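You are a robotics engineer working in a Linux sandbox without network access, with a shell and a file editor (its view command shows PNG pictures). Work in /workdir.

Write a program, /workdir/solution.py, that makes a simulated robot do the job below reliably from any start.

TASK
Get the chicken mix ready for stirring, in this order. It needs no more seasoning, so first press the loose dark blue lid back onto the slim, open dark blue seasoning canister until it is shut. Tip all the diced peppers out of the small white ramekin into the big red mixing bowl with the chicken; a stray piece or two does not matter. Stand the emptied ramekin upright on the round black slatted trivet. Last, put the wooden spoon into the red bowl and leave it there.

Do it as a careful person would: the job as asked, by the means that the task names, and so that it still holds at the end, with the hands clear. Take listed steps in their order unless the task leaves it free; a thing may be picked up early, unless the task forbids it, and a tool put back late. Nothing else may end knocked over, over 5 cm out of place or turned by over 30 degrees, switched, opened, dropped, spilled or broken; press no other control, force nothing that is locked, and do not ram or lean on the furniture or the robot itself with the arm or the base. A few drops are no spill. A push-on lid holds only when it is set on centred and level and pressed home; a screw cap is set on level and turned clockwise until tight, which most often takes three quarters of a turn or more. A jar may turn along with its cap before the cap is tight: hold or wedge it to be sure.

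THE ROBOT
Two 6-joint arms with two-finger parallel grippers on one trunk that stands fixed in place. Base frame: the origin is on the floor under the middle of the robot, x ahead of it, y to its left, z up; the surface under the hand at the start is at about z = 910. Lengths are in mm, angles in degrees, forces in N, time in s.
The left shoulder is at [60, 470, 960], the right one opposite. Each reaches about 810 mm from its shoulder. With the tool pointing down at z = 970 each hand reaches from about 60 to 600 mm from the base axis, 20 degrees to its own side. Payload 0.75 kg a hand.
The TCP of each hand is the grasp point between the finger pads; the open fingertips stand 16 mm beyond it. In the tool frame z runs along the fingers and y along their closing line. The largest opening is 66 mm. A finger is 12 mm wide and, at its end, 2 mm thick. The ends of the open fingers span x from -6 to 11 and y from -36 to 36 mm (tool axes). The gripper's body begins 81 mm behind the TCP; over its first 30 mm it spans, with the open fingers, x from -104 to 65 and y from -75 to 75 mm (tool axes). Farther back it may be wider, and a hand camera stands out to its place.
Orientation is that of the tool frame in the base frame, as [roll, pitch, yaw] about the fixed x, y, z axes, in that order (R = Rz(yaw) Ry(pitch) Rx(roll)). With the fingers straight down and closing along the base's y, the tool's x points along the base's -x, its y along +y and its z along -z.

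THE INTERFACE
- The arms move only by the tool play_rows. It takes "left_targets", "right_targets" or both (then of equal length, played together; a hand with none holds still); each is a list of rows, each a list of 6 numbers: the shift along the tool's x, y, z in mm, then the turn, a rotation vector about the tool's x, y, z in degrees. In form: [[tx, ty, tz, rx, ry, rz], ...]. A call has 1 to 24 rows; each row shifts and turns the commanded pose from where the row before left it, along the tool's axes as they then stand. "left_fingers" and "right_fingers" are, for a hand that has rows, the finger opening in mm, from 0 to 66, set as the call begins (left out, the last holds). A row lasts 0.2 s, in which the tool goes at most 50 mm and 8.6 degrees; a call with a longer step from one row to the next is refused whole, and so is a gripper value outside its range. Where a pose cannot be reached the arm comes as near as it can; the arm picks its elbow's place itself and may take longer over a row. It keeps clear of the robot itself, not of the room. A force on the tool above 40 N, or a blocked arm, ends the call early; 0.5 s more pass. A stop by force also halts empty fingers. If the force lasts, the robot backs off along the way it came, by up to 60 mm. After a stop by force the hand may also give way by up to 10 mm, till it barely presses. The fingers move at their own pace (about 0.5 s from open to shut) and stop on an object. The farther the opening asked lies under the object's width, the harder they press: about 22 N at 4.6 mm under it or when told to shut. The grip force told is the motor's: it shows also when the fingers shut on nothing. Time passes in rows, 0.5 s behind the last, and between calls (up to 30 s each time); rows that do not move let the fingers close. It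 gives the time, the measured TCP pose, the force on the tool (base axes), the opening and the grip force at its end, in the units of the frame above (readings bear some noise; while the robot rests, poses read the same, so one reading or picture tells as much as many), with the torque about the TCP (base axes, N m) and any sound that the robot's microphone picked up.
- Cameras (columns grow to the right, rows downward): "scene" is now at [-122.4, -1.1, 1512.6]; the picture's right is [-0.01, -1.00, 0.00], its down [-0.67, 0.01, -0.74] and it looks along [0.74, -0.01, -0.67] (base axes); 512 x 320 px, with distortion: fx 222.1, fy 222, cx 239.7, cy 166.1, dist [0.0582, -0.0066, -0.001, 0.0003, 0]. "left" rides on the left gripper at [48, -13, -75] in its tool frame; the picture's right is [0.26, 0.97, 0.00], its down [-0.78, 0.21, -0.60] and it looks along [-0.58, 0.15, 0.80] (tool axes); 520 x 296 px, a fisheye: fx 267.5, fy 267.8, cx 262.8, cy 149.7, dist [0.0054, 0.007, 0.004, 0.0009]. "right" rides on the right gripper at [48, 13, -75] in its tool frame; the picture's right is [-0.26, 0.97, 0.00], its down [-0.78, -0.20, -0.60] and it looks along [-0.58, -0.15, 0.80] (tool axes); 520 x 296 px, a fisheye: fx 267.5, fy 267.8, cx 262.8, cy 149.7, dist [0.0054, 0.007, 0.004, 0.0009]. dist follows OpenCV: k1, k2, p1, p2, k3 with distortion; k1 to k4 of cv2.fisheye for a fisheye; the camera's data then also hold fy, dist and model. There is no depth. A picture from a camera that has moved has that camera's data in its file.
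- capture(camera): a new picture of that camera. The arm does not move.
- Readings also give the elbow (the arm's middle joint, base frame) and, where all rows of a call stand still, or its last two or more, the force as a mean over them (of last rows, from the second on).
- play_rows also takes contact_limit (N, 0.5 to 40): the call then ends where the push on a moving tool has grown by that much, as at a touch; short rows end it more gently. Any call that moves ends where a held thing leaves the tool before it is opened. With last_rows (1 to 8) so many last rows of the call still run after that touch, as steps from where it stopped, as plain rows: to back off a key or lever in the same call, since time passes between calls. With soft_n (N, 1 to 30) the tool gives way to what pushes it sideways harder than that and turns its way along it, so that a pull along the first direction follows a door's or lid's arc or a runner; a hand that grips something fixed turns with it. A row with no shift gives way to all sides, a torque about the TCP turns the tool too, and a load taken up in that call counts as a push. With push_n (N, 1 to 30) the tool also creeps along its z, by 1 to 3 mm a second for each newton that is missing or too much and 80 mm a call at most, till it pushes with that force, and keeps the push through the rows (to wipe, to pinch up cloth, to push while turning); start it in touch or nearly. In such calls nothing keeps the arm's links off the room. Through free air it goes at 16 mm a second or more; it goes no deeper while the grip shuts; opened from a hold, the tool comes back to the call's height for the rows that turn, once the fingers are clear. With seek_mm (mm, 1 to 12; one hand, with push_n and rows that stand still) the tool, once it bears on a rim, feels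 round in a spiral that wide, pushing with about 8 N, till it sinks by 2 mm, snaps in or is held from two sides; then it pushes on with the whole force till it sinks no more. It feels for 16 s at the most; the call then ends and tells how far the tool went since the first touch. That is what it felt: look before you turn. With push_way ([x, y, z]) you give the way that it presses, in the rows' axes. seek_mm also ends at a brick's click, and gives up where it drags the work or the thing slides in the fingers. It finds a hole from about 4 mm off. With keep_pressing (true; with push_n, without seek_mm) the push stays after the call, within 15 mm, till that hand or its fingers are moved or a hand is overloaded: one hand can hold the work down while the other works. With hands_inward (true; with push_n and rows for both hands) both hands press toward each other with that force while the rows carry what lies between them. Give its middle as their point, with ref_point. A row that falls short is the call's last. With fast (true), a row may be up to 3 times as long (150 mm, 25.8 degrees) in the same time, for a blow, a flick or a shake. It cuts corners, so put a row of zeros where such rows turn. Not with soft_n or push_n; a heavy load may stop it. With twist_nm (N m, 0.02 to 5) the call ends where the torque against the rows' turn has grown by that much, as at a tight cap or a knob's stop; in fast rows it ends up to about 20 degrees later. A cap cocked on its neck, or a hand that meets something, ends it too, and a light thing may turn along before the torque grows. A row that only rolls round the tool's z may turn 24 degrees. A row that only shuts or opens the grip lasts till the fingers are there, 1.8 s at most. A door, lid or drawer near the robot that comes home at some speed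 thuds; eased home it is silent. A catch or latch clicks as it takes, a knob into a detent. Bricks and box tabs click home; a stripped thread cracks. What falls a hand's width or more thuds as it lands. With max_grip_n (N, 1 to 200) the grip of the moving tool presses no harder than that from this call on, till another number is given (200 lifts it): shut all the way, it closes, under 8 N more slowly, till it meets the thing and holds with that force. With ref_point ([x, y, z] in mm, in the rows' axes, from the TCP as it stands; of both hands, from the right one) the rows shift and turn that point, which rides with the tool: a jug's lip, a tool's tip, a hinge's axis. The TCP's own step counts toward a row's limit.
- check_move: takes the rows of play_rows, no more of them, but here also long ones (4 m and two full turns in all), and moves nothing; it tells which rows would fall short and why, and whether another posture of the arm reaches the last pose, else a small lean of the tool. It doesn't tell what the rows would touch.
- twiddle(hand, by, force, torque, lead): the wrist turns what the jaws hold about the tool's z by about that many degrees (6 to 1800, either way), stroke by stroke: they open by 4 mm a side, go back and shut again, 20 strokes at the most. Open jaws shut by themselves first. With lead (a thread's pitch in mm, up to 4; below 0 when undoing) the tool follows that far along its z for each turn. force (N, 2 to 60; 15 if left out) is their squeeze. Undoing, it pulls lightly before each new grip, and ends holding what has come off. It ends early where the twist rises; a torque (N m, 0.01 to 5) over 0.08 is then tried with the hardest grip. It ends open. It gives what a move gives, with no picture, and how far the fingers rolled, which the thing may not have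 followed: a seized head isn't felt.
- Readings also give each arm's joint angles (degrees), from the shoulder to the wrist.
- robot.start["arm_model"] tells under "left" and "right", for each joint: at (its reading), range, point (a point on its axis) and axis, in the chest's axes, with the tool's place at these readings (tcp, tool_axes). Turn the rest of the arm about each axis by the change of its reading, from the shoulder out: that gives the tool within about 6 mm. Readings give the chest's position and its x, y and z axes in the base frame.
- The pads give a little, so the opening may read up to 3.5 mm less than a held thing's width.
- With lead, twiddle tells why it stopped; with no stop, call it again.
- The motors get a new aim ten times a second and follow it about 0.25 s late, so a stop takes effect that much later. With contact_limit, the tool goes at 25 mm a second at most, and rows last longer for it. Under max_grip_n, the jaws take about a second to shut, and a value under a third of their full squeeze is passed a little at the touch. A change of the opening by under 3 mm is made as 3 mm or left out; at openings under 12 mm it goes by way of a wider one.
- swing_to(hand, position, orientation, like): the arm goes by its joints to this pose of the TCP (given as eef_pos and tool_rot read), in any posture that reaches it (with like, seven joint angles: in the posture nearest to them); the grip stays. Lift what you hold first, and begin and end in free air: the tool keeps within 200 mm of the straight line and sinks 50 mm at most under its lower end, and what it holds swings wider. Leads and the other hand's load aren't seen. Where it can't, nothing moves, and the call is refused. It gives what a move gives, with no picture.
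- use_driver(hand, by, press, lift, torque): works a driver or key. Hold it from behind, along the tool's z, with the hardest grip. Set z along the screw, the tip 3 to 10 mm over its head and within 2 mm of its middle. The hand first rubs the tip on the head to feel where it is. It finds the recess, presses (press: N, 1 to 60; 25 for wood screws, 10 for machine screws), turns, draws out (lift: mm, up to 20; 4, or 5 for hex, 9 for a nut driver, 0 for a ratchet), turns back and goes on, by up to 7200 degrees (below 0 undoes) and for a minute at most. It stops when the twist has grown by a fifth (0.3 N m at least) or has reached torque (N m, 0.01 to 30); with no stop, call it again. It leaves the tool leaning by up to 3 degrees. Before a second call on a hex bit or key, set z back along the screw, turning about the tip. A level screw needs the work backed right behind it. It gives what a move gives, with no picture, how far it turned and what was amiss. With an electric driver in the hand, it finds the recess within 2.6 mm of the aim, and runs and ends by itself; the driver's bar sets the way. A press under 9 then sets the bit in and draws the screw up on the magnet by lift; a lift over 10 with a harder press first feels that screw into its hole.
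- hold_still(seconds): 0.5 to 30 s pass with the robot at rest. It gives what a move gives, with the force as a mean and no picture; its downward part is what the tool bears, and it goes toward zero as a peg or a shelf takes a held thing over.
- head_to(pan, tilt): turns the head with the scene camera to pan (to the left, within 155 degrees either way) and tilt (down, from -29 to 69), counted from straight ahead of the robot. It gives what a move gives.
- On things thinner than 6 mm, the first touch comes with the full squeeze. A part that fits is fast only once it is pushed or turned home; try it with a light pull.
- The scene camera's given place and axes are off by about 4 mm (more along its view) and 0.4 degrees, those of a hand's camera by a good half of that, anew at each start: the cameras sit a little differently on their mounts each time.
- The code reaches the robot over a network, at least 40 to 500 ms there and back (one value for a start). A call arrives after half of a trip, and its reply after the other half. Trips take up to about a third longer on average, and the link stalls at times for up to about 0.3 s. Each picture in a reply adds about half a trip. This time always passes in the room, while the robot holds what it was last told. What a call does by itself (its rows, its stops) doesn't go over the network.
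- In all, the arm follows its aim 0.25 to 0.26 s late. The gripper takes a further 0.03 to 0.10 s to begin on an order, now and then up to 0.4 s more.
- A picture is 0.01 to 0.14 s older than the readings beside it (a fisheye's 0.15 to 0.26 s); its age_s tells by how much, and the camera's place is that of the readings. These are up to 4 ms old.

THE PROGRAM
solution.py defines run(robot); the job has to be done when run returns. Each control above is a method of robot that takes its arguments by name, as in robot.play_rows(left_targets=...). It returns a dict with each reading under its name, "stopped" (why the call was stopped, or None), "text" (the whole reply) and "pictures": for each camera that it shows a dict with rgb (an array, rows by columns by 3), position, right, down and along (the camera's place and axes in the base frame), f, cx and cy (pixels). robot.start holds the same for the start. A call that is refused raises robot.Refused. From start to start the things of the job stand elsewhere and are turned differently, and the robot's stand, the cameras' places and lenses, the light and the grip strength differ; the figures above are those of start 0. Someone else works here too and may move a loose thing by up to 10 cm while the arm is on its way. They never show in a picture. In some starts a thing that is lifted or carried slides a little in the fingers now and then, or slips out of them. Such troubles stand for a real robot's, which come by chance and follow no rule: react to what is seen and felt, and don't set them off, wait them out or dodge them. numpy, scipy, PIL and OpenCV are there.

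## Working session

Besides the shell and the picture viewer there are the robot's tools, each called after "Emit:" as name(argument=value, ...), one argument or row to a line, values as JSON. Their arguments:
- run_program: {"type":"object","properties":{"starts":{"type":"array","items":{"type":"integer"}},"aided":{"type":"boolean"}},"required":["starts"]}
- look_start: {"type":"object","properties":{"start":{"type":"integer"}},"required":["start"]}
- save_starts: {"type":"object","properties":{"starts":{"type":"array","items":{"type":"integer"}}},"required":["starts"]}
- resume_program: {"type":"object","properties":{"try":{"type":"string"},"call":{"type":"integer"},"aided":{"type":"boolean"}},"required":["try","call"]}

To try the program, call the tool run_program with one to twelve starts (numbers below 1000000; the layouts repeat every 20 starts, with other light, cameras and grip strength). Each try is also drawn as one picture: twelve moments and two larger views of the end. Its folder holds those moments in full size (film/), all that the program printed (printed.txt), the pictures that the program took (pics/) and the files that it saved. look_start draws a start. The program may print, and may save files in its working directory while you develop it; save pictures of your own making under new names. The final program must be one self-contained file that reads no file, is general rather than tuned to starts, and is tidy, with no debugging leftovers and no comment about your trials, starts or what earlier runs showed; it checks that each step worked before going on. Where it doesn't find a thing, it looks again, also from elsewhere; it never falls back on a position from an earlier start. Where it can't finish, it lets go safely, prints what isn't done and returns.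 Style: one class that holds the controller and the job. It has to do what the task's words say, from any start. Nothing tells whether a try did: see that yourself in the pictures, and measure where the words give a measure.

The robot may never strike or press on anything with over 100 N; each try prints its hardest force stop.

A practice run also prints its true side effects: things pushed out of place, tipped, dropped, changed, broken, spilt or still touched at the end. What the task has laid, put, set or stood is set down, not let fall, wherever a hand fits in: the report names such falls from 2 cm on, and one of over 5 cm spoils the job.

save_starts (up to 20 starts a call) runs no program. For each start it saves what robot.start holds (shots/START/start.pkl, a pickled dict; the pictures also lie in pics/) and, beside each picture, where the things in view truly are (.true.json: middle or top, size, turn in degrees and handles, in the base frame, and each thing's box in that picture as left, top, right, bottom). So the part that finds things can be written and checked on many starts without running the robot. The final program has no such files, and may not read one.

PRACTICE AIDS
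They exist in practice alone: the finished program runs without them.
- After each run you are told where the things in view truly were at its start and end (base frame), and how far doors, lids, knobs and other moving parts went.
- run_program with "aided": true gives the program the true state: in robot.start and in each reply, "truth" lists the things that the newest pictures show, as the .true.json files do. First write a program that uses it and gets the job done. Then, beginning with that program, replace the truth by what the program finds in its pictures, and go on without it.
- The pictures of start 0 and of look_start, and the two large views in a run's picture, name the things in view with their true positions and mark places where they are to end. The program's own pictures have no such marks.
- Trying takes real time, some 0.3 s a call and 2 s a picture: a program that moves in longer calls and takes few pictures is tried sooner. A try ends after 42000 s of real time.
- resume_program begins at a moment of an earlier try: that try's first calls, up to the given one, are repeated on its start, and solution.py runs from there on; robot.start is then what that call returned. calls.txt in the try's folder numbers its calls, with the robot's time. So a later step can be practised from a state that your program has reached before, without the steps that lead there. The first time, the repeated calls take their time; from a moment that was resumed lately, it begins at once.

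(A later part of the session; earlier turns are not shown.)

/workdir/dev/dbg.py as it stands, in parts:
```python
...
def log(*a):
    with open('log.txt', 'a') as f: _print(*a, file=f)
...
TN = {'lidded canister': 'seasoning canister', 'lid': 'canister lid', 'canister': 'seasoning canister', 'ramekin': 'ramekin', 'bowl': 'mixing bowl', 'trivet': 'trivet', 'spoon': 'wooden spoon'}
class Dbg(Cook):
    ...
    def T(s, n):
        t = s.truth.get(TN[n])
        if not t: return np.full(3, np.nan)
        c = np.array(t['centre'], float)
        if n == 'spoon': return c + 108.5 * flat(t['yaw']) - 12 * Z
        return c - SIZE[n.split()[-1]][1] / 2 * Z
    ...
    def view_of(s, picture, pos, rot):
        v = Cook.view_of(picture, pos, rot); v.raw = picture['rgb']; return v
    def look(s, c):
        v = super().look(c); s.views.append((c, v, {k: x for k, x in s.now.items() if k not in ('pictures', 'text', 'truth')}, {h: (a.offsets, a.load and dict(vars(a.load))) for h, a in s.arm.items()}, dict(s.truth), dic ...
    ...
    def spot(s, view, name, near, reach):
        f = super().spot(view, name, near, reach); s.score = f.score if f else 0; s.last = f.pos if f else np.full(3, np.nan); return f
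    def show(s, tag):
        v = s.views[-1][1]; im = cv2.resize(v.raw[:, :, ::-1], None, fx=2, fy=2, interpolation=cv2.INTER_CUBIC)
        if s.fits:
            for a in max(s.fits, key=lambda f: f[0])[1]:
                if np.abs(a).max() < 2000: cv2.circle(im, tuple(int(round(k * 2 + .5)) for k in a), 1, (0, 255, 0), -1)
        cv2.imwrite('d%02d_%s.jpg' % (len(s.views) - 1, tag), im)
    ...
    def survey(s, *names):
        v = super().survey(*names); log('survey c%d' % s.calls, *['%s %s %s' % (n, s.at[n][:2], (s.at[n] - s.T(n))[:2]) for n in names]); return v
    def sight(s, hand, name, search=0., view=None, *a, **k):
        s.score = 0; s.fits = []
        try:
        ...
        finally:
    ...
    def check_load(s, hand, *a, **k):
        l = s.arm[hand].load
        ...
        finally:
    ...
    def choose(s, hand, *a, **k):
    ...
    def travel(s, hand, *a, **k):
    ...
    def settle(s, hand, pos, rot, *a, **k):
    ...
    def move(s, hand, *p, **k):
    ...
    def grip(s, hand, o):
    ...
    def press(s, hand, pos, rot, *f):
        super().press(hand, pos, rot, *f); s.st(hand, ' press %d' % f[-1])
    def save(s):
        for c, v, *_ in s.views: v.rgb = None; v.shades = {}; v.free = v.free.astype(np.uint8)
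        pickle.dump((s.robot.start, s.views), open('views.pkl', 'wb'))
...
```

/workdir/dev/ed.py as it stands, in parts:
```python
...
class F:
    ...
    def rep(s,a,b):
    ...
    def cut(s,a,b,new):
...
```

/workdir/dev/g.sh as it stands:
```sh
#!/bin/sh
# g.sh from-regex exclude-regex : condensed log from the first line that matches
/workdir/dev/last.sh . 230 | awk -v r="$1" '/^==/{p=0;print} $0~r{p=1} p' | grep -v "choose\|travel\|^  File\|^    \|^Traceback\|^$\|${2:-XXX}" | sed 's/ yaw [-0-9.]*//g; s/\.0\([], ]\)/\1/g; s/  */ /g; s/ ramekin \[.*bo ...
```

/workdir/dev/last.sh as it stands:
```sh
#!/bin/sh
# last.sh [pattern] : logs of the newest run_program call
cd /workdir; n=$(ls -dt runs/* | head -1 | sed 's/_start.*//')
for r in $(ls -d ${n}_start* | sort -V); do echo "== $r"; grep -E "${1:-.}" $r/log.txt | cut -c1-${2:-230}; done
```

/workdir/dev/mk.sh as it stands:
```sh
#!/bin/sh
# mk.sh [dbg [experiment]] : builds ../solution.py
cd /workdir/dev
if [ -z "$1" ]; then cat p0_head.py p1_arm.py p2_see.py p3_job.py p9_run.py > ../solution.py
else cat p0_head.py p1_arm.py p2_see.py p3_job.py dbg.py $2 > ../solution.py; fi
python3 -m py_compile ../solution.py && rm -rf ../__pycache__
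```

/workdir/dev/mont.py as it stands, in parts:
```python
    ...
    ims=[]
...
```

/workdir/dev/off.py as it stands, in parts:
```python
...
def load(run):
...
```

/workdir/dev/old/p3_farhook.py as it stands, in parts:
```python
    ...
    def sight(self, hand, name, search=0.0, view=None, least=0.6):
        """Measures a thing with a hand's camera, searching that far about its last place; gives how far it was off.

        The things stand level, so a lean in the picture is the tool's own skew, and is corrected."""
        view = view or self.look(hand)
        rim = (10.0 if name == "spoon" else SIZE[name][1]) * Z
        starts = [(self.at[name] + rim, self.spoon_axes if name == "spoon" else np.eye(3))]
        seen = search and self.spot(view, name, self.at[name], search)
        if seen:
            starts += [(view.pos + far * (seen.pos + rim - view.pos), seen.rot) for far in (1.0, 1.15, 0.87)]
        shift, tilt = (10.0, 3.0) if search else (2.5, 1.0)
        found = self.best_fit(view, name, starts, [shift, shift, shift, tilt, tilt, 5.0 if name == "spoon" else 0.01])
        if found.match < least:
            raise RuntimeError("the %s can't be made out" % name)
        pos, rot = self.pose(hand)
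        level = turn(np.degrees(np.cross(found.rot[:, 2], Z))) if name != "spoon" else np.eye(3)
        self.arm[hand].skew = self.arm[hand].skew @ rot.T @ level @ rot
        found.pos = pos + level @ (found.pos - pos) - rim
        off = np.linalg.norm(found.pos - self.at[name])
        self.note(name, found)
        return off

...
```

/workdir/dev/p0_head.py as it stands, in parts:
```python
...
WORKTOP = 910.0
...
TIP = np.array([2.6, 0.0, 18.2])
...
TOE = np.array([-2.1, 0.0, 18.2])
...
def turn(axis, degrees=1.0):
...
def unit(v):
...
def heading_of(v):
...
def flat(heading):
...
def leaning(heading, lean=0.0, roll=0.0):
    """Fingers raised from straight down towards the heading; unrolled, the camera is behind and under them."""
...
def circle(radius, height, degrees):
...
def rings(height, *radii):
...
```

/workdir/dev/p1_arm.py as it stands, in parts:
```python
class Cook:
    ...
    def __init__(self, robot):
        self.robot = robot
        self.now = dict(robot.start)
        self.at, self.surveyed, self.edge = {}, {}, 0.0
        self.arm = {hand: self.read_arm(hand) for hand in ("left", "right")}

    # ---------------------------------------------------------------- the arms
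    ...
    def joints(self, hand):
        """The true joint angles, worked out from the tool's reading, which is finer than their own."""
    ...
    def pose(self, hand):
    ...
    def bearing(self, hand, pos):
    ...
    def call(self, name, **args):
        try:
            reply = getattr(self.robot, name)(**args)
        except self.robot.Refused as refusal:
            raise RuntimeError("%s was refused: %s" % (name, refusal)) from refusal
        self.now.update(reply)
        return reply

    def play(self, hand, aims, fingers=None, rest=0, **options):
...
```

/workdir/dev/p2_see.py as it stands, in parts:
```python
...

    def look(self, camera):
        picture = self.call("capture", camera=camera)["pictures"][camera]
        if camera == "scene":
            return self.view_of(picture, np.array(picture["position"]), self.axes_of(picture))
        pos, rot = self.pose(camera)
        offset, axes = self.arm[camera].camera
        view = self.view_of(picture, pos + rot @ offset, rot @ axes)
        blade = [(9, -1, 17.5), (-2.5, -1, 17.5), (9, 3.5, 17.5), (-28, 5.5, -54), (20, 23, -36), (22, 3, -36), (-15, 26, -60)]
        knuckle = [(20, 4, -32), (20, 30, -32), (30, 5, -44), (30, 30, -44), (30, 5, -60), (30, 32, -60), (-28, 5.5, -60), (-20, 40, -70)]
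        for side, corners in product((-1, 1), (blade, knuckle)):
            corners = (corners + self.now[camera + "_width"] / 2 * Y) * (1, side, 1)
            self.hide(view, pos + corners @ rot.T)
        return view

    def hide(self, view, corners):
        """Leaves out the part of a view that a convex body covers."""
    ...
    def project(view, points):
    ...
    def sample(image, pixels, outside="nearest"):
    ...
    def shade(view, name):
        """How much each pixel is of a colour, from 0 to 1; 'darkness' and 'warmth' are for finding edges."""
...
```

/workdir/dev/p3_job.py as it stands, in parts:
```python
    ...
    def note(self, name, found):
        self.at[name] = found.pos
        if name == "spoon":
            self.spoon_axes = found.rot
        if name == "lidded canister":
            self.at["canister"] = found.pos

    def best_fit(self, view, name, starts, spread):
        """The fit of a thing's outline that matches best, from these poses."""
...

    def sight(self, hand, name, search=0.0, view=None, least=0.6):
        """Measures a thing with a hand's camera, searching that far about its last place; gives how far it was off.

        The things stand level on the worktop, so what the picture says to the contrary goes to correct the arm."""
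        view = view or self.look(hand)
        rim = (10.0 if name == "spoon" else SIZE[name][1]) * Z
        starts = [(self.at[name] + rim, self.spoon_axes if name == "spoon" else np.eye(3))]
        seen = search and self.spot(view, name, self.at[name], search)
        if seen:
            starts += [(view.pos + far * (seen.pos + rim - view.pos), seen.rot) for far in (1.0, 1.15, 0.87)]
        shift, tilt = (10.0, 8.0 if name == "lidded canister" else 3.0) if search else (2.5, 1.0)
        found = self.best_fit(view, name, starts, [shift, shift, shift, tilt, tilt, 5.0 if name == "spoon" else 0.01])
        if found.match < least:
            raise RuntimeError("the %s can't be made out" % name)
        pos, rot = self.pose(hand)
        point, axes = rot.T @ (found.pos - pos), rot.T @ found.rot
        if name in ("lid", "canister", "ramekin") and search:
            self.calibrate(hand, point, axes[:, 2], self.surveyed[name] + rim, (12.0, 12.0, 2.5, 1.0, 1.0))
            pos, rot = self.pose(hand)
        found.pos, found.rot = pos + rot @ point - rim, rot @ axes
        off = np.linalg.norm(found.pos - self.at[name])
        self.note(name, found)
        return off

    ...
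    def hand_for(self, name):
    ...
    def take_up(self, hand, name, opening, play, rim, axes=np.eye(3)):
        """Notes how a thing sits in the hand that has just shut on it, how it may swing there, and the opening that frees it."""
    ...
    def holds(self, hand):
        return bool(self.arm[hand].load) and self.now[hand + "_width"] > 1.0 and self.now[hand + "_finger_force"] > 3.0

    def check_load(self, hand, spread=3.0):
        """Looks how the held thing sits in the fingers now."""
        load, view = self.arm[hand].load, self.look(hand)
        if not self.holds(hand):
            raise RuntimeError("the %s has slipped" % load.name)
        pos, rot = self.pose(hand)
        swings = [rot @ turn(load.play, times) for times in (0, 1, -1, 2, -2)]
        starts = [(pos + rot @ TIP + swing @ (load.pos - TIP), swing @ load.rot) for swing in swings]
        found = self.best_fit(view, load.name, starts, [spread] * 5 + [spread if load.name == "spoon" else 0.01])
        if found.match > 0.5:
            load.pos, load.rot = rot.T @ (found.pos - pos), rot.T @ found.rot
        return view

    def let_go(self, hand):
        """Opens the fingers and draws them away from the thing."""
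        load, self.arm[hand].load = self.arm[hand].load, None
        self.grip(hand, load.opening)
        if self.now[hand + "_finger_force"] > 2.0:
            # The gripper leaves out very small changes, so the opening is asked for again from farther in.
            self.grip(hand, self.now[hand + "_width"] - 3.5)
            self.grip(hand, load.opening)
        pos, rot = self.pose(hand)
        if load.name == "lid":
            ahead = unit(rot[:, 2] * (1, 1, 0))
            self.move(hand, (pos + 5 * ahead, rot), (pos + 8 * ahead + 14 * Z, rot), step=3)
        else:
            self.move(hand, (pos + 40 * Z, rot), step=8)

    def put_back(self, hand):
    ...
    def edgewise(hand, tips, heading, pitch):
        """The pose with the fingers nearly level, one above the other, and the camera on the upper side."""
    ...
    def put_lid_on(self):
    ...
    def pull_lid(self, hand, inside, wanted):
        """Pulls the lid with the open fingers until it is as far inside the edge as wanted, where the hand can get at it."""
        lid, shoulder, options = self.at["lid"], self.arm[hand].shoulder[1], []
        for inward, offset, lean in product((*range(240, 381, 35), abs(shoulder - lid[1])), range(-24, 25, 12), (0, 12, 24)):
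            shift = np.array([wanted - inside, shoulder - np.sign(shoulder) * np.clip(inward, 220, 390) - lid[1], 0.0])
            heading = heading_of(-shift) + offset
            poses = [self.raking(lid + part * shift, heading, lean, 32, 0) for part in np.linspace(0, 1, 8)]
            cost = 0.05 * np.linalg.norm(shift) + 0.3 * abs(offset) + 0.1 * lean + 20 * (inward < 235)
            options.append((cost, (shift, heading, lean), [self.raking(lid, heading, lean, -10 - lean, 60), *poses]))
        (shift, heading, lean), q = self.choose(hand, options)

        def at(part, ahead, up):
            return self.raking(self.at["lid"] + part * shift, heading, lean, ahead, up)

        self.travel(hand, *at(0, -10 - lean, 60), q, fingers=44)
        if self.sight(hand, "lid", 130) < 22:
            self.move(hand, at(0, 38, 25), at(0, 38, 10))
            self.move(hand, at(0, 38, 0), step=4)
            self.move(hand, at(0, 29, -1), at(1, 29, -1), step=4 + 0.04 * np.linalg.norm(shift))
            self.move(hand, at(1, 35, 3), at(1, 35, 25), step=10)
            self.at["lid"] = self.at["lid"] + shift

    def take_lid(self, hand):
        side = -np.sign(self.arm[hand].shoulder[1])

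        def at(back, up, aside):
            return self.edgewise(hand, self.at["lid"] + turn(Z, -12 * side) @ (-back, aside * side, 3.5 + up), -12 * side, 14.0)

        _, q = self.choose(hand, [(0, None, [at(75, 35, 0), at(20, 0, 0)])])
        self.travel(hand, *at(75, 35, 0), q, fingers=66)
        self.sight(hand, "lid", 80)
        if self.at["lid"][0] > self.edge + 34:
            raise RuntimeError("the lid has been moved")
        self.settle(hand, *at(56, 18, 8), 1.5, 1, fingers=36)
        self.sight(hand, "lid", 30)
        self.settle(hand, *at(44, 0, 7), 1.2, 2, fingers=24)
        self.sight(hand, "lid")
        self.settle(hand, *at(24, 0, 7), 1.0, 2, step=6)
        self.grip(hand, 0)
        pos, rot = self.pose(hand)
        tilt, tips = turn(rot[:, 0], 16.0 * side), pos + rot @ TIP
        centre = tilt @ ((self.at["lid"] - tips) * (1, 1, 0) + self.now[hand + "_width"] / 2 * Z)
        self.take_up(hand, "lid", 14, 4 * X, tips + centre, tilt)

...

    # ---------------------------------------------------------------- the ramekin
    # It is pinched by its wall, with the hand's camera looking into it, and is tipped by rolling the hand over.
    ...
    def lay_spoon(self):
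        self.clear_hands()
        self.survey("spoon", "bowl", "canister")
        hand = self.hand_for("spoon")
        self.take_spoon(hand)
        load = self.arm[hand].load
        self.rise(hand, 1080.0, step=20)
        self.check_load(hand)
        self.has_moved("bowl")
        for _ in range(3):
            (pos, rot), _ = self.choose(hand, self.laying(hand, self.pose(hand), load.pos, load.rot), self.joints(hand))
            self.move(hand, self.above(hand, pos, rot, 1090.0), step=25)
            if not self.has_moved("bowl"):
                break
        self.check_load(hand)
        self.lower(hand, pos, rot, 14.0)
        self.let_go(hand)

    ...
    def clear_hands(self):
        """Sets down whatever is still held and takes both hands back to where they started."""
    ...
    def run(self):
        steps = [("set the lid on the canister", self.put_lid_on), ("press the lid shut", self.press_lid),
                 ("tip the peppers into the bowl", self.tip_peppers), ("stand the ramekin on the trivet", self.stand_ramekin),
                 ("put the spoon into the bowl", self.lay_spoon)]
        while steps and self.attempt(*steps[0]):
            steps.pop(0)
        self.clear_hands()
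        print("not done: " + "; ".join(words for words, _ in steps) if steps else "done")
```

```bash
cd /workdir/dev; mkdir -p old/c7; cp p*.py dbg.py old/c7/; cat ed.py; cat > /tmp/e.py <<'EOF'
from ed import *
f = F('p3_job.py')
f.rep('''        if name == "lidded canister":
            self.at["canister"] = found.pos

''', '''
''')
f.rep('''    def sight(self, hand, name, search=0.0, view=None, least=0.6):
        """Measures a thing with a hand's camera, searching that far about its last place; gives how far it was off.

        The things stand level on the worktop, so what the picture says to the contrary goes to correct the arm."""''',
'''    def sight(self, hand, name, search=0.0, view=None, on_worktop=True):
        """Measures a thing with a hand's camera, searching that far about its last place; gives how far it was off.

        Things on the worktop stand level, so what the picture says to the contrary goes to correct the arm."""''')
f.rep('''(10.0, 8.0 if name == "lidded canister" else 3.0) if search''', '''(10.0, 3.0) if search''')
f.rep('if found.match < least:', 'if found.match < 0.6:')
f.rep('''if name in ("lid", "canister", "ramekin") and search:''', '''if search and on_worktop and name != "spoon":''')
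f.rep('''        return bool(self.arm[hand].load) and self.now[hand + "_width"] > 1.0 and self.now[hand + "_finger_force"] > 3.0
''', '''        """Whether the fingers still have the thing; a grip that has gone slack is shut again first."""
        if self.now[hand + "_finger_force"] < 3.0:
            self.grip(hand, 0)
        return self.now[hand + "_width"] > 1.0 and self.now[hand + "_finger_force"] > 3.0
''')
f.rep('''        load, view = self.arm[hand].load, self.look(hand)
        if not self.holds(hand):
            raise RuntimeError("the %s has slipped" % load.name)
''', '''        load = self.arm[hand].load
        if not self.holds(hand):
            raise RuntimeError("the %s has slipped out" % load.name)
        view = self.look(hand)
''')
f.rep('''        if load.name == "lid":
            ahead = unit(rot[:, 2] * (1, 1, 0))
            self.move(hand, (pos + 5 * ahead, rot), (pos + 8 * ahead + 14 * Z, rot), step=3)
        else:
            self.move(hand, (pos + 40 * Z, rot), step=8)
''', '''        away = -unit(rot[:, 2] * (1, 1, 0)) if load.name == "lid" else Z
        self.move(hand, (pos + 38 * away, rot), step=7)
''')
f.rep('range(-24, 25, 12), (0, 12, 24)):', 'range(-24, 25, 12), (0, 12, 24, 36)):')
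f.rep('''        self.sight(hand, "lid", 80)
''', '''        view = self.look(hand)
        self.sight(hand, "lid", 80, view)
        upside_down = self.lid_shows_skirt(view)
''')
f.cut('''        self.take_up(hand, "lid", 14''', '''    # ---------------------------------------------------------------- the ramekin''', '''        if upside_down:
            centre, tilt = centre - 7 * tilt[:, 2], tilt @ turn(X, 180)
        self.take_up(hand, "lid", 46, 4 * X, tips + centre, tilt)
        half, level = (turn(rot[:, 0], -degrees * side) @ rot for degrees in (8, 16))
        self.move(hand, (pos + 12 * Z, rot), (pos + 25 * (X + Z), half), (pos + 45 * (X + Z), level), step=10)
        self.check_load(hand)

    def lid_shows_skirt(self, view):
        """Whether the lid lies upside down: the inside of its far skirt then makes a band much darker than its middle."""
        far = heading_of(self.at["lid"] - view.pos) + np.arange(-50.0, 51.0, 4.0)
        band, middle = (-np.median(self.sample(self.shade(view, "darkness"), self.project(view, self.at["lid"] + points)))
                        for points in (circle(33, 4.5, far), circle(14, 7, far)))
        return band < 0.5 * middle

    def set_lid(self, hand):
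        """Lays the lid on the canister's rim, short of the middle so that the lower finger stays outside the wall."""
        load, (pos, start) = self.arm[hand].load, self.pose(hand)
        upside_down = (start @ load.rot)[2, 2] < 0

        def at(back, up):
            rot = self.edgewise(hand, 0.0, heading, 5.0)[1] @ turn(Z, 180.0 * upside_down)
            rot = turn(np.degrees(np.cross(rot @ load.rot[:, 2], Z))) @ rot
            short = 35.0 + back - flat(heading) @ rot @ (load.pos - TIP)
            return self.at["canister"] + (110 + up) * Z - short * flat(heading) - rot @ load.pos, rot

        def sight_canister(search):
            view = self.check_load(hand)
            pos, rot = self.pose(hand)
            self.hide(view, pos + (load.pos + np.vstack([rings(0, 35), rings(-7, 35)]) @ load.rot.T) @ rot.T)
            return self.sight(hand, "canister", search, view)

        high, options = (pos + 10 * X) * (1, 1, 0) + (WORKTOP + 150) * Z, []
        for heading, roll in product(range(-40, 41, 10), (90, -90) if upside_down else (0,)):
            way = [(high, start), (high, start @ turn(Z, roll)), at(20, 65)]
            options.append((0.2 * abs(heading), (heading, way), [*way, at(0, 7), at(30, 7)]))
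        (self.landing, way), _ = self.choose(hand, options, self.joints(hand))
        heading = self.landing
        self.move(hand, *way)
        if sight_canister(130) > 12:
            self.move(hand, at(20, 65))
            sight_canister(40)
        self.settle(hand, *at(0, 40 if upside_down else 32), 1.5, 1)
        sight_canister(0)
        self.settle(hand, *at(0, 7), 1.0, 2, step=5)
        self.check_load(hand)
        self.let_go(hand)

    def lid_is_on(self):
        """Whether the head's camera shows the canister with the lid on it rather than open."""
        self.clear_hands()
        if self.landing is None:
            return False
        view, place = self.look("scene"), self.at["canister"] * (1, 1, 0) + WORKTOP * Z
        if self.spot(view, "canister", place, 130):
            return False
        self.at["lidded canister"] = place
        self.survey("lidded canister")
        self.at["canister"] = self.at["lidded canister"]
        return True

    def look_down_on_lid(self, hand):
        """Measures the lid on the canister from straight above, where its outline stands clear of the canister's wall."""
        def over(heading):
            rot = leaning(heading, -22.0)
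            return self.at["lid"] + 160 * Z - rot @ self.arm[hand].camera[0], rot

        self.at["lid"] = self.at["canister"] * (1, 1, 0) + (WORKTOP + 106.5) * Z
        heading, q = self.choose(hand, [(0.1 * abs(heading), heading, [over(heading)]) for heading in range(-180, 180, 30)])
        self.travel(hand, *over(heading), q, fingers=66)
        if self.sight(hand, "lid", 130, on_worktop=False) > 15:
            self.move(hand, over(heading))
            self.sight(hand, "lid", 30, on_worktop=False)
        self.at["canister"] = self.at["lid"] - 106.5 * Z

    def centre_lid(self, hand):
        """Pushes the canister into the notch between the open fingers, then rights them until they have the lid there too."""
        def at(ahead, up, lean):
            rot = leaning(self.landing, lean)
            return self.at["lid"] + (7 + up) * Z + ahead * flat(self.landing) - rot @ TOE, rot

        self.look_down_on_lid(hand)
        _, q = self.choose(hand, [(0, None, [at(-46, 25, 40), at(-46, -22, 40), at(0, -22, 40), at(0, -22, 18)])])
        self.travel(hand, *at(-46, 25, 40), q, fingers=40)
        self.settle(hand, *at(-44, -22, 40), 1.2, 2, step=10)
        self.mark(hand, 'before')
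        self.move(hand, at(-4, -22, 40), step=3)
        self.mark(hand, 'pushed')
        self.move(hand, at(-2, -22, 18), step=3, swing=2)
        self.mark(hand, 'swept')
        self.move(hand, at(-25, -20, 18), step=4)
        self.at["canister"] = self.at["canister"] + 23 * flat(self.landing)

    def press_lid(self, hand):
        def at(up):
            rot = leaning(self.bearing(hand, self.at["lid"]), 15.0)
            return self.at["lid"] + (7 + up) * Z - rot @ TIP, rot

        self.look_down_on_lid(hand)
        _, q = self.choose(hand, [(0, None, [at(30), at(0)])])
        self.travel(hand, *at(30), q, fingers=0)
        self.settle(hand, *at(10), 1.2, 2)
        self.move(hand, at(-1), step=3)
        for force in (10, 16, 21, 25, 29):
            if self.snapped or np.linalg.norm(self.now[hand + "_ft_force"]) > 32:
                break
            self.press(hand, *at(-1), *np.linspace(force - 5, force, 5))
        self.move(hand, at(22), step=5)

    def shut_canister(self):
        if not self.lid_is_on():
            self.put_lid_on()
            if not self.lid_is_on():
                raise RuntimeError("the lid has not stayed on the canister")
        hand = self.hand_for("canister")
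        self.centre_lid(hand)
        self.press_lid(hand)
        if not self.snapped:
            raise RuntimeError("the lid has not snapped home")

''')
f.rep('self.survey("spoon", "bowl", "canister")', 'self.survey("spoon", "bowl")')
f.rep('''[("set the lid on the canister", self.put_lid_on), ("press the lid shut", self.press_lid),
                 ("tip the peppers into the bowl", self.tip_peppers), ("stand the ramekin on the trivet", self.stand_ramekin),
                 ("put the spoon into the bowl", self.lay_spoon)]''', '''[("shut the canister", self.shut_canister), ("tip the peppers into the bowl", self.tip_peppers),
                 ("stand the ramekin on the trivet", self.stand_ramekin), ("put the spoon into the bowl", self.lay_spoon)]''')
f.save()
f = F('p1_arm.py')
f.rep('''        self.at, self.surveyed, self.edge = {}, {}, 0.0
''', '''        self.at, self.surveyed, self.edge = {}, {}, 0.0
        self.landing, self.snapped = None, False
''')
f.rep('''        self.now.update(reply)
        return reply''', '''        self.now.update(reply)
        self.snapped = self.snapped or "snap" in reply["text"]
        return reply''')
f.save()
f = F('dbg.py')
f.rep("    def save(s):", '''    def mark(s, hand, tag):
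        s.look(hand); s.show(tag); l, c = (s.truth[TN[n]] for n in ('lid', 'canister'))
        log(' mark v%d' % (len(s.views) - 1), tag, 'lid-can', np.array(l['centre']) - c['centre'], 'tilt', l['tilt'], 'can', c['centre'], c['tilt'])
    def lid_shows_skirt(s, v):
        r = super().lid_shows_skirt(v); log(' upside down', r); return r
    def save(s):''')
f.save()
EOF
python3 /tmp/e.py 2>&1 || PYTHONPATH=. python3 /tmp/e.py
cat > e8.py <<'EOF'
class E(Dbg):
    def run(s):
        s.shut_canister()
EXP = E
EOF
./mk.sh dbg e8.py; grep -n "snap" /workdir/runs/046_start0/log.txt | head
```

```text
import re
class F:
    def __init__(s,f): s.f=f; s.s=open(f).read()
    def rep(s,a,b):
        assert a in s.s,(s.f,a)
        s.s=s.s.replace(a,b); return s
    def cut(s,a,b,new):
        i=s.s.index(a); j=s.s.index(b,i+1); s.s=s.s[:i]+new+s.s[j:]; return s
    def save(s): open(s.f,'w').write(s.s)
Traceback (most recent call last):
  File "/tmp/e.py", line 1, in <module>
    from ed import *
ModuleNotFoundError: No module named 'ed'
46:   TEXT 75 ['heard: snap']
```

```bash
cd /workdir/dev; export PYTHONPATH=.; cat > /tmp/e.py <<'EOF'
from ed import *
f = F('p3_job.py')
f.rep('''        self.at[name] = found.pos
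        if name == "spoon":
            self.spoon_axes = found.rot
''', '''        self.at[name], self.axes[name] = found.pos, found.rot
''')
f.rep('self.spoon_axes', 'self.axes["spoon"]')
f.rep('''            pos, rot = self.pose(hand)
        found.pos, found.rot''', '''            pos, rot = self.pose(hand)
            view.pos, view.rot = self.camera_pose(hand)
        found.pos, found.rot''')
f.rep('''        far = heading_of(self.at["lid"] - view.pos) + np.arange(-50.0, 51.0, 4.0)
        band, middle = (-np.median(self.sample(self.shade(view, "darkness"), self.project(view, self.at["lid"] + points)))
                        for points in (circle(33, 4.5, far), circle(14, 7, far)))
''', '''        top, axes = self.at["lid"] + 7 * Z, self.axes["lid"]
        far = heading_of((top - view.pos) @ axes) + np.arange(-50.0, 51.0, 4.0)
        band, middle = (-np.median(self.sample(self.shade(view, "darkness"), self.project(view, top + points @ axes.T)))
                        for points in (circle(33, -2.5, far), circle(14, 0, far)))
        log(' band', band / middle)
''')
f.save()
f = F('p2_see.py')
f.rep('''        pos, rot = self.pose(camera)
        offset, axes = self.arm[camera].camera
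        view = self.view_of(picture, pos + rot @ offset, rot @ axes)
''', '''        view, (pos, rot) = self.view_of(picture, *self.camera_pose(camera)), self.pose(camera)
''')
f.rep('''    def look(self, camera):''', '''    def camera_pose(self, hand):
        (pos, rot), (offset, axes) = self.pose(hand), self.arm[hand].camera
        return pos + rot @ offset, rot @ axes

    def look(self, camera):''')
f.save()
f = F('p1_arm.py')
f.rep('self.at, self.surveyed, self.edge = {}, {}, 0.0', 'self.at, self.axes, self.surveyed, self.edge = {}, {}, {}, 0.0')
f.save()
f = F('dbg.py')
f.rep("        if n == 'spoon': return", "        if n == 'lid' and c[2] > 1000: return c - 3.5 * Z\n        if n == 'spoon': return")
f.save()
EOF
python3 /tmp/e.py; ./mk.sh dbg e8.py; grep -n "def shut_canister\|spoon_axes" *.py | head
```

```text
p3_job.py:322:    def shut_canister(self):
t_plan.py:6:    c.at={k:np.array([v[0]+d[0],v[1]+d[1],910.]) for k,v in base.items()}; c.spoon_axes=turn(Z,-89)
t_plan.py:29:        pos, rot = c.spoon_grip(*grip); ax=rot.T @ c.spoon_axes
```

Emit:
run_program(
  starts=[0,1,2,5,15,17],
  aided=true,
)

```text
start 0: the program ran to its end; ended at 125 s after 84 calls; force stops 1, the hardest at 40 N; side effects: none; picture: runs/048_start0/film.png
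truly, at the start (base frame, mm): seasoning canister middle [400.0, -280.0, 965.0], turned -90.0 degrees; ramekin middle [360.0, 190.0, 939.0], turned -90.0 degrees; mixing bowl middle [400.0, -50.0, 966.0], turned -90.0 degrees; trivet middle [340.0, 360.0, 919.0], turned -90.0 degrees; wooden spoon middle [537.0, -345.0, 922.0], turned -89.0 degrees; canister lid middle [340.0, -380.0, 914.0], turned -90.0 degrees; spoon rest middle [537.0, -335.0, 917.0], turned -89.0 degrees; top worktop unit drawer middle [458.0, 370.0, 780.0], slid to 0.0 (shut 0.0, open 475.0)
truly, at the end (base frame, mm): seasoning canister middle [407.0, -281.0, 965.0], turned -86.0 degrees; ramekin middle [360.0, 190.0, 939.0], turned -90.0 degrees; mixing bowl middle [400.0, -50.0, 966.0], turned -90.0 degrees; trivet middle [340.0, 360.0, 919.0], turned -90.0 degrees; wooden spoon middle [537.0, -345.0, 922.0], turned -89.0 degrees; canister lid middle [420.0, -277.0, 1022.0], turned -94.0 degrees; spoon rest middle [537.0, -335.0, 917.0], turned -89.0 degrees; top worktop unit drawer middle [458.0, 370.0, 780.0], slid to 0.0 (shut 0.0, open 475.0); cheese bowl middle [600.0, 110.0, 946.0], turned -90.0 degrees
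truly, parts that move: top worktop unit drawer slides from 0 (shut) to 475 (open) mm: 0 at the start, 0 to 0 on the way, 0 at the end; right pan cupboard door turns from 0 (shut) to 108 (open) degrees: 0 at the start, 0 to 0 on the way, 0 at the end; left pan cupboard door turns from 0 (shut) to 108 (open) degrees: 0 at the start, 0 to 0 on the way, 0 at the end

start 1: the program ran to its end; ended at 134 s after 83 calls; force stops 0; side effects: none; picture: runs/048_start1/film.png
truly, at the start (base frame, mm): seasoning canister middle [400.0, -280.0, 965.0], turned -90.0 degrees; ramekin middle [360.0, 190.0, 939.0], turned -90.0 degrees; mixing bowl middle [400.0, -50.0, 966.0], turned -90.0 degrees; trivet middle [340.0, 360.0, 919.0], turned -90.0 degrees; wooden spoon middle [537.0, -345.0, 922.0], turned -89.0 degrees; canister lid middle [340.0, -380.0, 914.0], turned -90.0 degrees; spoon rest middle [537.0, -335.0, 917.0], turned -89.0 degrees; top worktop unit drawer middle [458.0, 370.0, 780.0], slid to 0.0 (shut 0.0, open 475.0); chip bowl middle [580.0, -750.0, 953.0], turned -90.0 degrees
truly, at the end (base frame, mm): seasoning canister middle [409.0, -282.0, 965.0], turned -86.0 degrees; ramekin middle [360.0, 190.0, 939.0], turned -90.0 degrees; mixing bowl middle [400.0, -50.0, 966.0], turned -90.0 degrees; trivet middle [340.0, 360.0, 919.0], turned -90.0 degrees; wooden spoon middle [537.0, -345.0, 922.0], turned -89.0 degrees; canister lid middle [411.0, -285.0, 1022.0], turned -84.0 degrees; spoon rest middle [537.0, -335.0, 917.0], turned -89.0 degrees; top worktop unit drawer middle [458.0, 370.0, 780.0], slid to 0.0 (shut 0.0, open 475.0)
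truly, parts that move: top worktop unit drawer slides from 0 (shut) to 475 (open) mm: 0 at the start, 0 to 0 on the way, 0 at the end; right pan cupboard door turns from 0 (shut) to 108 (open) degrees: 0 at the start, 0 to 0 on the way, 0 at the end; left pan cupboard door turns from 0 (shut) to 108 (open) degrees: 0 at the start, 0 to 0 on the way, 0 at the end

start 2: the program ran to its end; ended at 118 s after 82 calls; force stops 0; side effects: none; picture: runs/048_start2/film.png
truly, at the start (base frame, mm): seasoning canister middle [400.0, -180.0, 965.0], turned -90.0 degrees; ramekin middle [360.0, 290.0, 939.0], turned -90.0 degrees; mixing bowl middle [400.0, 50.0, 966.0], turned -90.0 degrees; trivet middle [340.0, 460.0, 919.0], turned -90.0 degrees; wooden spoon middle [537.0, -245.0, 922.0], turned -89.0 degrees; canister lid middle [340.0, -280.0, 914.0], turned -90.0 degrees; chip bowl middle [580.0, -650.0, 953.0], turned -90.0 degrees; top worktop unit drawer middle [458.0, 470.0, 780.0], slid to 0.0 (shut 0.0, open 475.0); spoon rest middle [537.0, -235.0, 917.0], turned -89.0 degrees
truly, at the end (base frame, mm): seasoning canister middle [411.0, -182.0, 965.0], turned -92.0 degrees; ramekin middle [360.0, 290.0, 939.0], turned -90.0 degrees; mixing bowl middle [400.0, 50.0, 966.0], turned -90.0 degrees; trivet middle [340.0, 460.0, 919.0], turned -90.0 degrees; wooden spoon middle [537.0, -245.0, 922.0], turned -89.0 degrees; canister lid middle [411.0, -182.0, 1018.0], turned -86.0 degrees; spoon rest middle [537.0, -235.0, 917.0], turned -89.0 degrees; top worktop unit drawer middle [458.0, 470.0, 780.0], slid to 0.0 (shut 0.0, open 475.0)
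truly, parts that move: top worktop unit drawer slides from 0 (shut) to 475 (open) mm: 0 at the start, 0 to 0 on the way, 0 at the end; right pan cupboard door turns from 0 (shut) to 108 (open) degrees: 0 at the start, 0 to 0 on the way, 0 at the end

start 5: the program ran to its end; ended at 111 s after 81 calls; force stops 0; side effects: none; picture: runs/048_start5/film.png
truly, at the start (base frame, mm): seasoning canister middle [400.0, -230.0, 965.0], turned -90.0 degrees; ramekin middle [360.0, 240.0, 939.0], turned -90.0 degrees; mixing bowl middle [400.0, 0.0, 966.0], turned -90.0 degrees; trivet middle [340.0, 410.0, 919.0], turned -90.0 degrees; wooden spoon middle [537.0, -295.0, 922.0], turned -89.0 degrees; canister lid middle [340.0, -330.0, 914.0], turned -90.0 degrees; spoon rest middle [537.0, -285.0, 917.0], turned -89.0 degrees; top worktop unit drawer middle [458.0, 420.0, 780.0], slid to 0.0 (shut 0.0, open 475.0); chip bowl middle [580.0, -700.0, 953.0], turned -90.0 degrees
truly, at the end (base frame, mm): seasoning canister middle [411.0, -231.0, 965.0], turned -91.0 degrees; ramekin middle [360.0, 240.0, 939.0], turned -90.0 degrees; mixing bowl middle [400.0, 0.0, 966.0], turned -90.0 degrees; trivet middle [340.0, 410.0, 919.0], turned -90.0 degrees; wooden spoon middle [537.0, -295.0, 922.0], turned -89.0 degrees; canister lid middle [411.0, -231.0, 1018.0], turned -66.0 degrees; spoon rest middle [537.0, -285.0, 917.0], turned -89.0 degrees; top worktop unit drawer middle [458.0, 420.0, 780.0], slid to 0.0 (shut 0.0, open 475.0)
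truly, parts that move: top worktop unit drawer slides from 0 (shut) to 475 (open) mm: 0 at the start, 0 to 0 on the way, 0 at the end; right pan cupboard door turns from 0 (shut) to 108 (open) degrees: 0 at the start, 0 to 0 on the way, 0 at the end; left pan cupboard door turns from 0 (shut) to 108 (open) degrees: 0 at the start, 0 to 0 on the way, 0 at the end

start 15: the program ran to its end; ended at 72 s after 56 calls; force stops 0; side effects: none; picture: runs/048_start15/film.png
truly, at the start (base frame, mm): seasoning canister middle [500.0, -180.0, 965.0], turned -90.0 degrees; ramekin middle [460.0, 290.0, 939.0], turned -90.0 degrees; mixing bowl middle [500.0, 50.0, 966.0], turned -90.0 degrees; trivet middle [440.0, 460.0, 919.0], turned -90.0 degrees; wooden spoon middle [637.0, -245.0, 922.0], turned -89.0 degrees; canister lid middle [440.0, -280.0, 914.0], turned -90.0 degrees
truly, at the end (base frame, mm): seasoning canister middle [500.0, -180.0, 965.0], turned -90.0 degrees; ramekin middle [460.0, 290.0, 939.0], turned -90.0 degrees; mixing bowl middle [500.0, 50.0, 966.0], turned -90.0 degrees; trivet middle [440.0, 460.0, 919.0], turned -90.0 degrees; wooden spoon middle [637.0, -245.0, 922.0], turned -89.0 degrees; canister lid middle [486.0, -180.0, 1022.0], turned -72.0 degrees; spoon rest middle [637.0, -235.0, 917.0], turned -89.0 degrees
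truly, parts that move: right pan cupboard door turns from 0 (shut) to 108 (open) degrees: 0 at the start, 0 to 0 on the way, 0 at the end

start 17: the program ran to its end; ended at 66 s after 56 calls; force stops 0; side effects: none; picture: runs/048_start17/film.png
truly, at the start (base frame, mm): seasoning canister middle [450.0, -330.0, 965.0], turned -90.0 degrees; ramekin middle [410.0, 140.0, 939.0], turned -90.0 degrees; mixing bowl middle [450.0, -100.0, 966.0], turned -90.0 degrees; trivet middle [390.0, 310.0, 919.0], turned -90.0 degrees; wooden spoon middle [587.0, -395.0, 922.0], turned -89.0 degrees; canister lid middle [390.0, -430.0, 914.0], turned -90.0 degrees; spoon rest middle [587.0, -385.0, 917.0], turned -89.0 degrees
truly, at the end (base frame, mm): seasoning canister middle [450.0, -330.0, 965.0], turned -90.0 degrees; ramekin middle [410.0, 140.0, 939.0], turned -90.0 degrees; mixing bowl middle [450.0, -100.0, 966.0], turned -90.0 degrees; trivet middle [390.0, 310.0, 919.0], turned -90.0 degrees; wooden spoon middle [587.0, -395.0, 922.0], turned -89.0 degrees; canister lid middle [441.0, -328.0, 1022.0], turned -84.0 degrees; spoon rest middle [587.0, -385.0, 917.0], turned -89.0 degrees
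truly, parts that move: right pan cupboard door turns from 0 (shut) to 108 (open) degrees: 0 at the start, 0 to 0 on the way, 0 at the end; left pan cupboard door turns from 0 (shut) to 108 (open) degrees: 0 at the start, 0 to 0 on the way, 0 at the end
```

```bash
cd /workdir/dev; ./g.sh 'grip 46' 'survey' | cut -c1-200; ./last.sh 'band'
```

```text
== runs/048_start0
 grip 46 c48 t=72 pos [ 346.1 -270.4 1024.4] lead [ 1.3 -4.2 -5.2] F [ 0.4 -3.9 1.7] w 45.8 g 0.1 q [ 69 5 142 -103 89 -126]
 sight v17 lid [ 381.6 -279.9 1009.1] err [-4.4 -1.9 -9.4] off [ 0.2 -0.1 0. -1.4 1.1 -0.7] score 0.97 match 0.69/8
 mark v18 before lid-can [-14. 2. 57.] tilt 11 can [400, -280, 965] 0
 mark v19 pushed lid-can [-7. 1. 57.] tilt 8 can [403, -280, 965] 0
 mark v20 swept lid-can [12. 4. 56.] tilt 10 can [407, -281, 965] 0
 move miss [ 0.4 -1.3 -3.8]
 sight v21 lid [ 416.7 -278.6 1008.6] err [-2.3 -1.6 -8.9] off [ 0.2 -0.1 0. -1.4 1.1 -0.7] score 0.74 match 0.69/8
 sight v22 lid [ 414.9 -280.1 1010.5] err [-4.1 -3.1 -7. ] off [ 0.2 -0.1 0. -1.4 1.1 -0.7] score 0.69 match 0.69/8
 move miss [ 1.7 -0.3 10.6]
 press 10 c83 t=123 pos [ 412.6 -282.1 1044.4] lead [ -2.7 2.9 -21.1] F [ 4. 0.6 26.6]
 STOP 84 play_rows stopped in row 5 (right hand): the force on the tool passed its limit at 40 N (the reading
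^^^^^^^^^^
RuntimeError: stopped in row 5 (right hand): the force on the tool passed its limit at 40 N (the readings are from after the stop); the commanded pose is now the measured one
END t=125 calls 84 lid [420, -277, 1022] tilt 10 can [407, -281, 965] tilt 0
== runs/048_start1
 grip 46 c50 t=80 pos [ 346.2 -270.3 1024.4] lead [ 0.1 -18.1 -9.8] F [2.4 0. 7.1] w 46.2 g 0.1 q [ 69 2 141 -100 85 -126]
 sight v17 lid [ 385.3 -283.7 1006.9] err [ -0.7 -7.7 -10.6] off [ 0.9 0.4 -0.3 -4.8 0.7 1.2] score 0.98 match 0.74/8
 sight v18 lid [ 388.2 -283.5 1016.9] err [ 2.2 -7.5 -0.6] off [ 0.9 0.4 -0.3 -4.8 0.7 1.2] score 1.00 match 0.68/8
 mark v19 before lid-can [-14. 4. 56.] tilt 10 can [400, -280, 965] 0
 mark v20 pushed lid-can [-3. 0. 57.] tilt 6 can [407, -282, 965] 0
 mark v21 swept lid-can [ 4. -3. 57.] tilt 7 can [409, -282, 965] 1
 sight v22 lid [ 412.3 -292.2 1016. ] err [ 0.3 -7.2 -2.5] off [ 0.9 0.4 -0.3 -4.8 0.7 1.2] score 0.87 match 1.00/1
 press 10 c81 t=130 pos [ 410.8 -292.8 1042.9] lead [ -8.9 5.9 -12.3] F [ 6.1 3.7 20.6]
 press 16 c82 t=132 pos [ 409.7 -293. 1042.7] lead [-10.7 4.8 -19. ] F [16. 7.1 35.4]
RuntimeError: the lid has not snapped home
END t=134 calls 83 lid [411, -285, 1022] tilt 7 can [409, -282, 965] tilt 0
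== runs/048_start2
 grip 46 c46 t=66 pos [ 350.1 -172.1 1025.4] lead [-5.7 3.7 4.2] F [-0.4 -4. 1.4] w 46 g 0.2 q [ 73 11 128 -105 81 -130]
 sight v17 lid [ 390.8 -183.9 1004.5] err [ 3.8 -3.9 -14. ] off [-0.8 0.4 -0.2 0.3 -0.2 0.5] score 0.99 match 0.70/8
 sight v18 lid [ 393.8 -183.1 1014.8] err [ 6.8 -3.1 -3.7] off [-0.8 0.4 -0.2 0.3 -0.2 0.5] score 1.00 match 0.76/8
 mark v19 before lid-can [-13. 0. 57.] tilt 10 can [400, -180, 965] 0
 mark v20 pushed lid-can [-5. 0. 57.] tilt 7 can [408, -184, 965] 0
 mark v21 swept lid-can [ 1. 0. 55.] tilt 1 can [411, -182, 965] 0
 sight v22 lid [ 416.2 -184.8 1012.4] err [ 5.2 -3.8 -4.1] off [-0.8 0.4 -0.2 0.3 -0.2 0.5] score 0.81 match 1.00/1
 move miss [1.3 0.7 3.7]
 TEXT 81 ['heard: snap']
 press 10 c81 t=116 pos [ 414.5 -186.2 1039. ] lead [ -9.1 -0.5 -14.4] F [14.6 11.1 27.4]
END t=118 calls 82 lid [411, -182, 1018] tilt 0 can [411, -182, 965] tilt 0
== runs/048_start5
 grip 46 c48 t=66 pos [ 354.1 -231.4 1024.9] lead [ 4.9 -26.2 -0.1] F [-1.1 -2. -7.1] w 45.9 g 0.1 q [ 68 5 140 -110 81 -128]
 sight v17 lid [ 390.6 -241.3 1005.5] err [ 3.6 -10.3 -13. ] off [ 1.3 0.6 -0.5 -6.4 -0.1 -1.5] score 0.76 match 0.68/8
 sight v18 lid [ 394.1 -240.6 1015.2] err [ 7.1 -9.6 -3.3] off [ 1.3 0.6 -0.5 -6.4 -0.1 -1.5] score 0.85 match 0.75/8
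 mark v19 before lid-can [-13. -1. 57.] tilt 10 can [400, -230, 965] 0
 mark v20 pushed lid-can [-4. 0. 57.] tilt 7 can [407, -233, 965] 0
 mark v21 swept lid-can [ 0. -1. 55.] tilt 0 can [411, -231, 965] 0
 sight v22 lid [ 416.7 -240.9 1013.3] err [ 5.7 -9.9 -3.2] off [ 1.3 0.6 -0.5 -6.4 -0.1 -1.5] score 0.92 match 1.00/1
 move miss [-0.1 0.4 4.5]
 TEXT 80 ['heard: snap']
 press 10 c80 t=109 pos [ 415.5 -241.5 1039.4] lead [-14. 5.1 -12.3] F [12.5 7.7 23.6]
END t=111 calls 81 lid [411, -231, 1018] tilt 0 can [411, -231, 965] tilt 0
== runs/048_start15
 grip 46 c47 t=60 pos [ 451.7 -181.2 1022.9] lead [ 0.5 -18.2 -7.9] F [2. 2. 6.1] w 45.9 g 0 q [ 56 16 120 -117 69 -129]
 sight v18 lid [ 521.2 -185. 1016.5] err [35.2 -5. -2. ] off [ 0.4 0.6 -0.6 -5.4 0.5 -1.3] score 0.82 match 0.59/8
ion.py", line 1210, in run
RuntimeError: the lid can't be made out
END t=72 calls 56 lid [486, -180, 1022] tilt 10 can [500, -180, 965] tilt 0
== runs/048_start17
 grip 46 c49 t=58 pos [ 402.8 -315.9 1028.2] lead [-1.5 16.6 3.9] F [ 0.5 -2.9 6.3] w 46 g 0 q [ 52 0 143 -115 76 -125]
RuntimeError: swing_to was refused: it found no way there; nothing moved
END t=66 calls 55 lid [441, -328, 1022] tilt 9 can [450, -330, 965] tilt 0
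== runs/048_start0
 band 0.7543291
== runs/048_start1
 band 0.7412551
== runs/048_start2
 band 0.7602861
== runs/048_start5
 band 0.7537447
== runs/048_start15
 band 0.7991297
== runs/048_start17
 band 0.76412445
```

```bash
cd /workdir; python3 dev/mont.py 0.5 3 runs/048_start0/d17* runs/048_start0/d18* runs/048_start0/d19* runs/048_start0/d20* runs/048_start1/d18* runs/048_start1/d20* runs/048_start1/d21* runs/048_start15/d18* runs/048_start2/d21*
```

```text
(no output)
```

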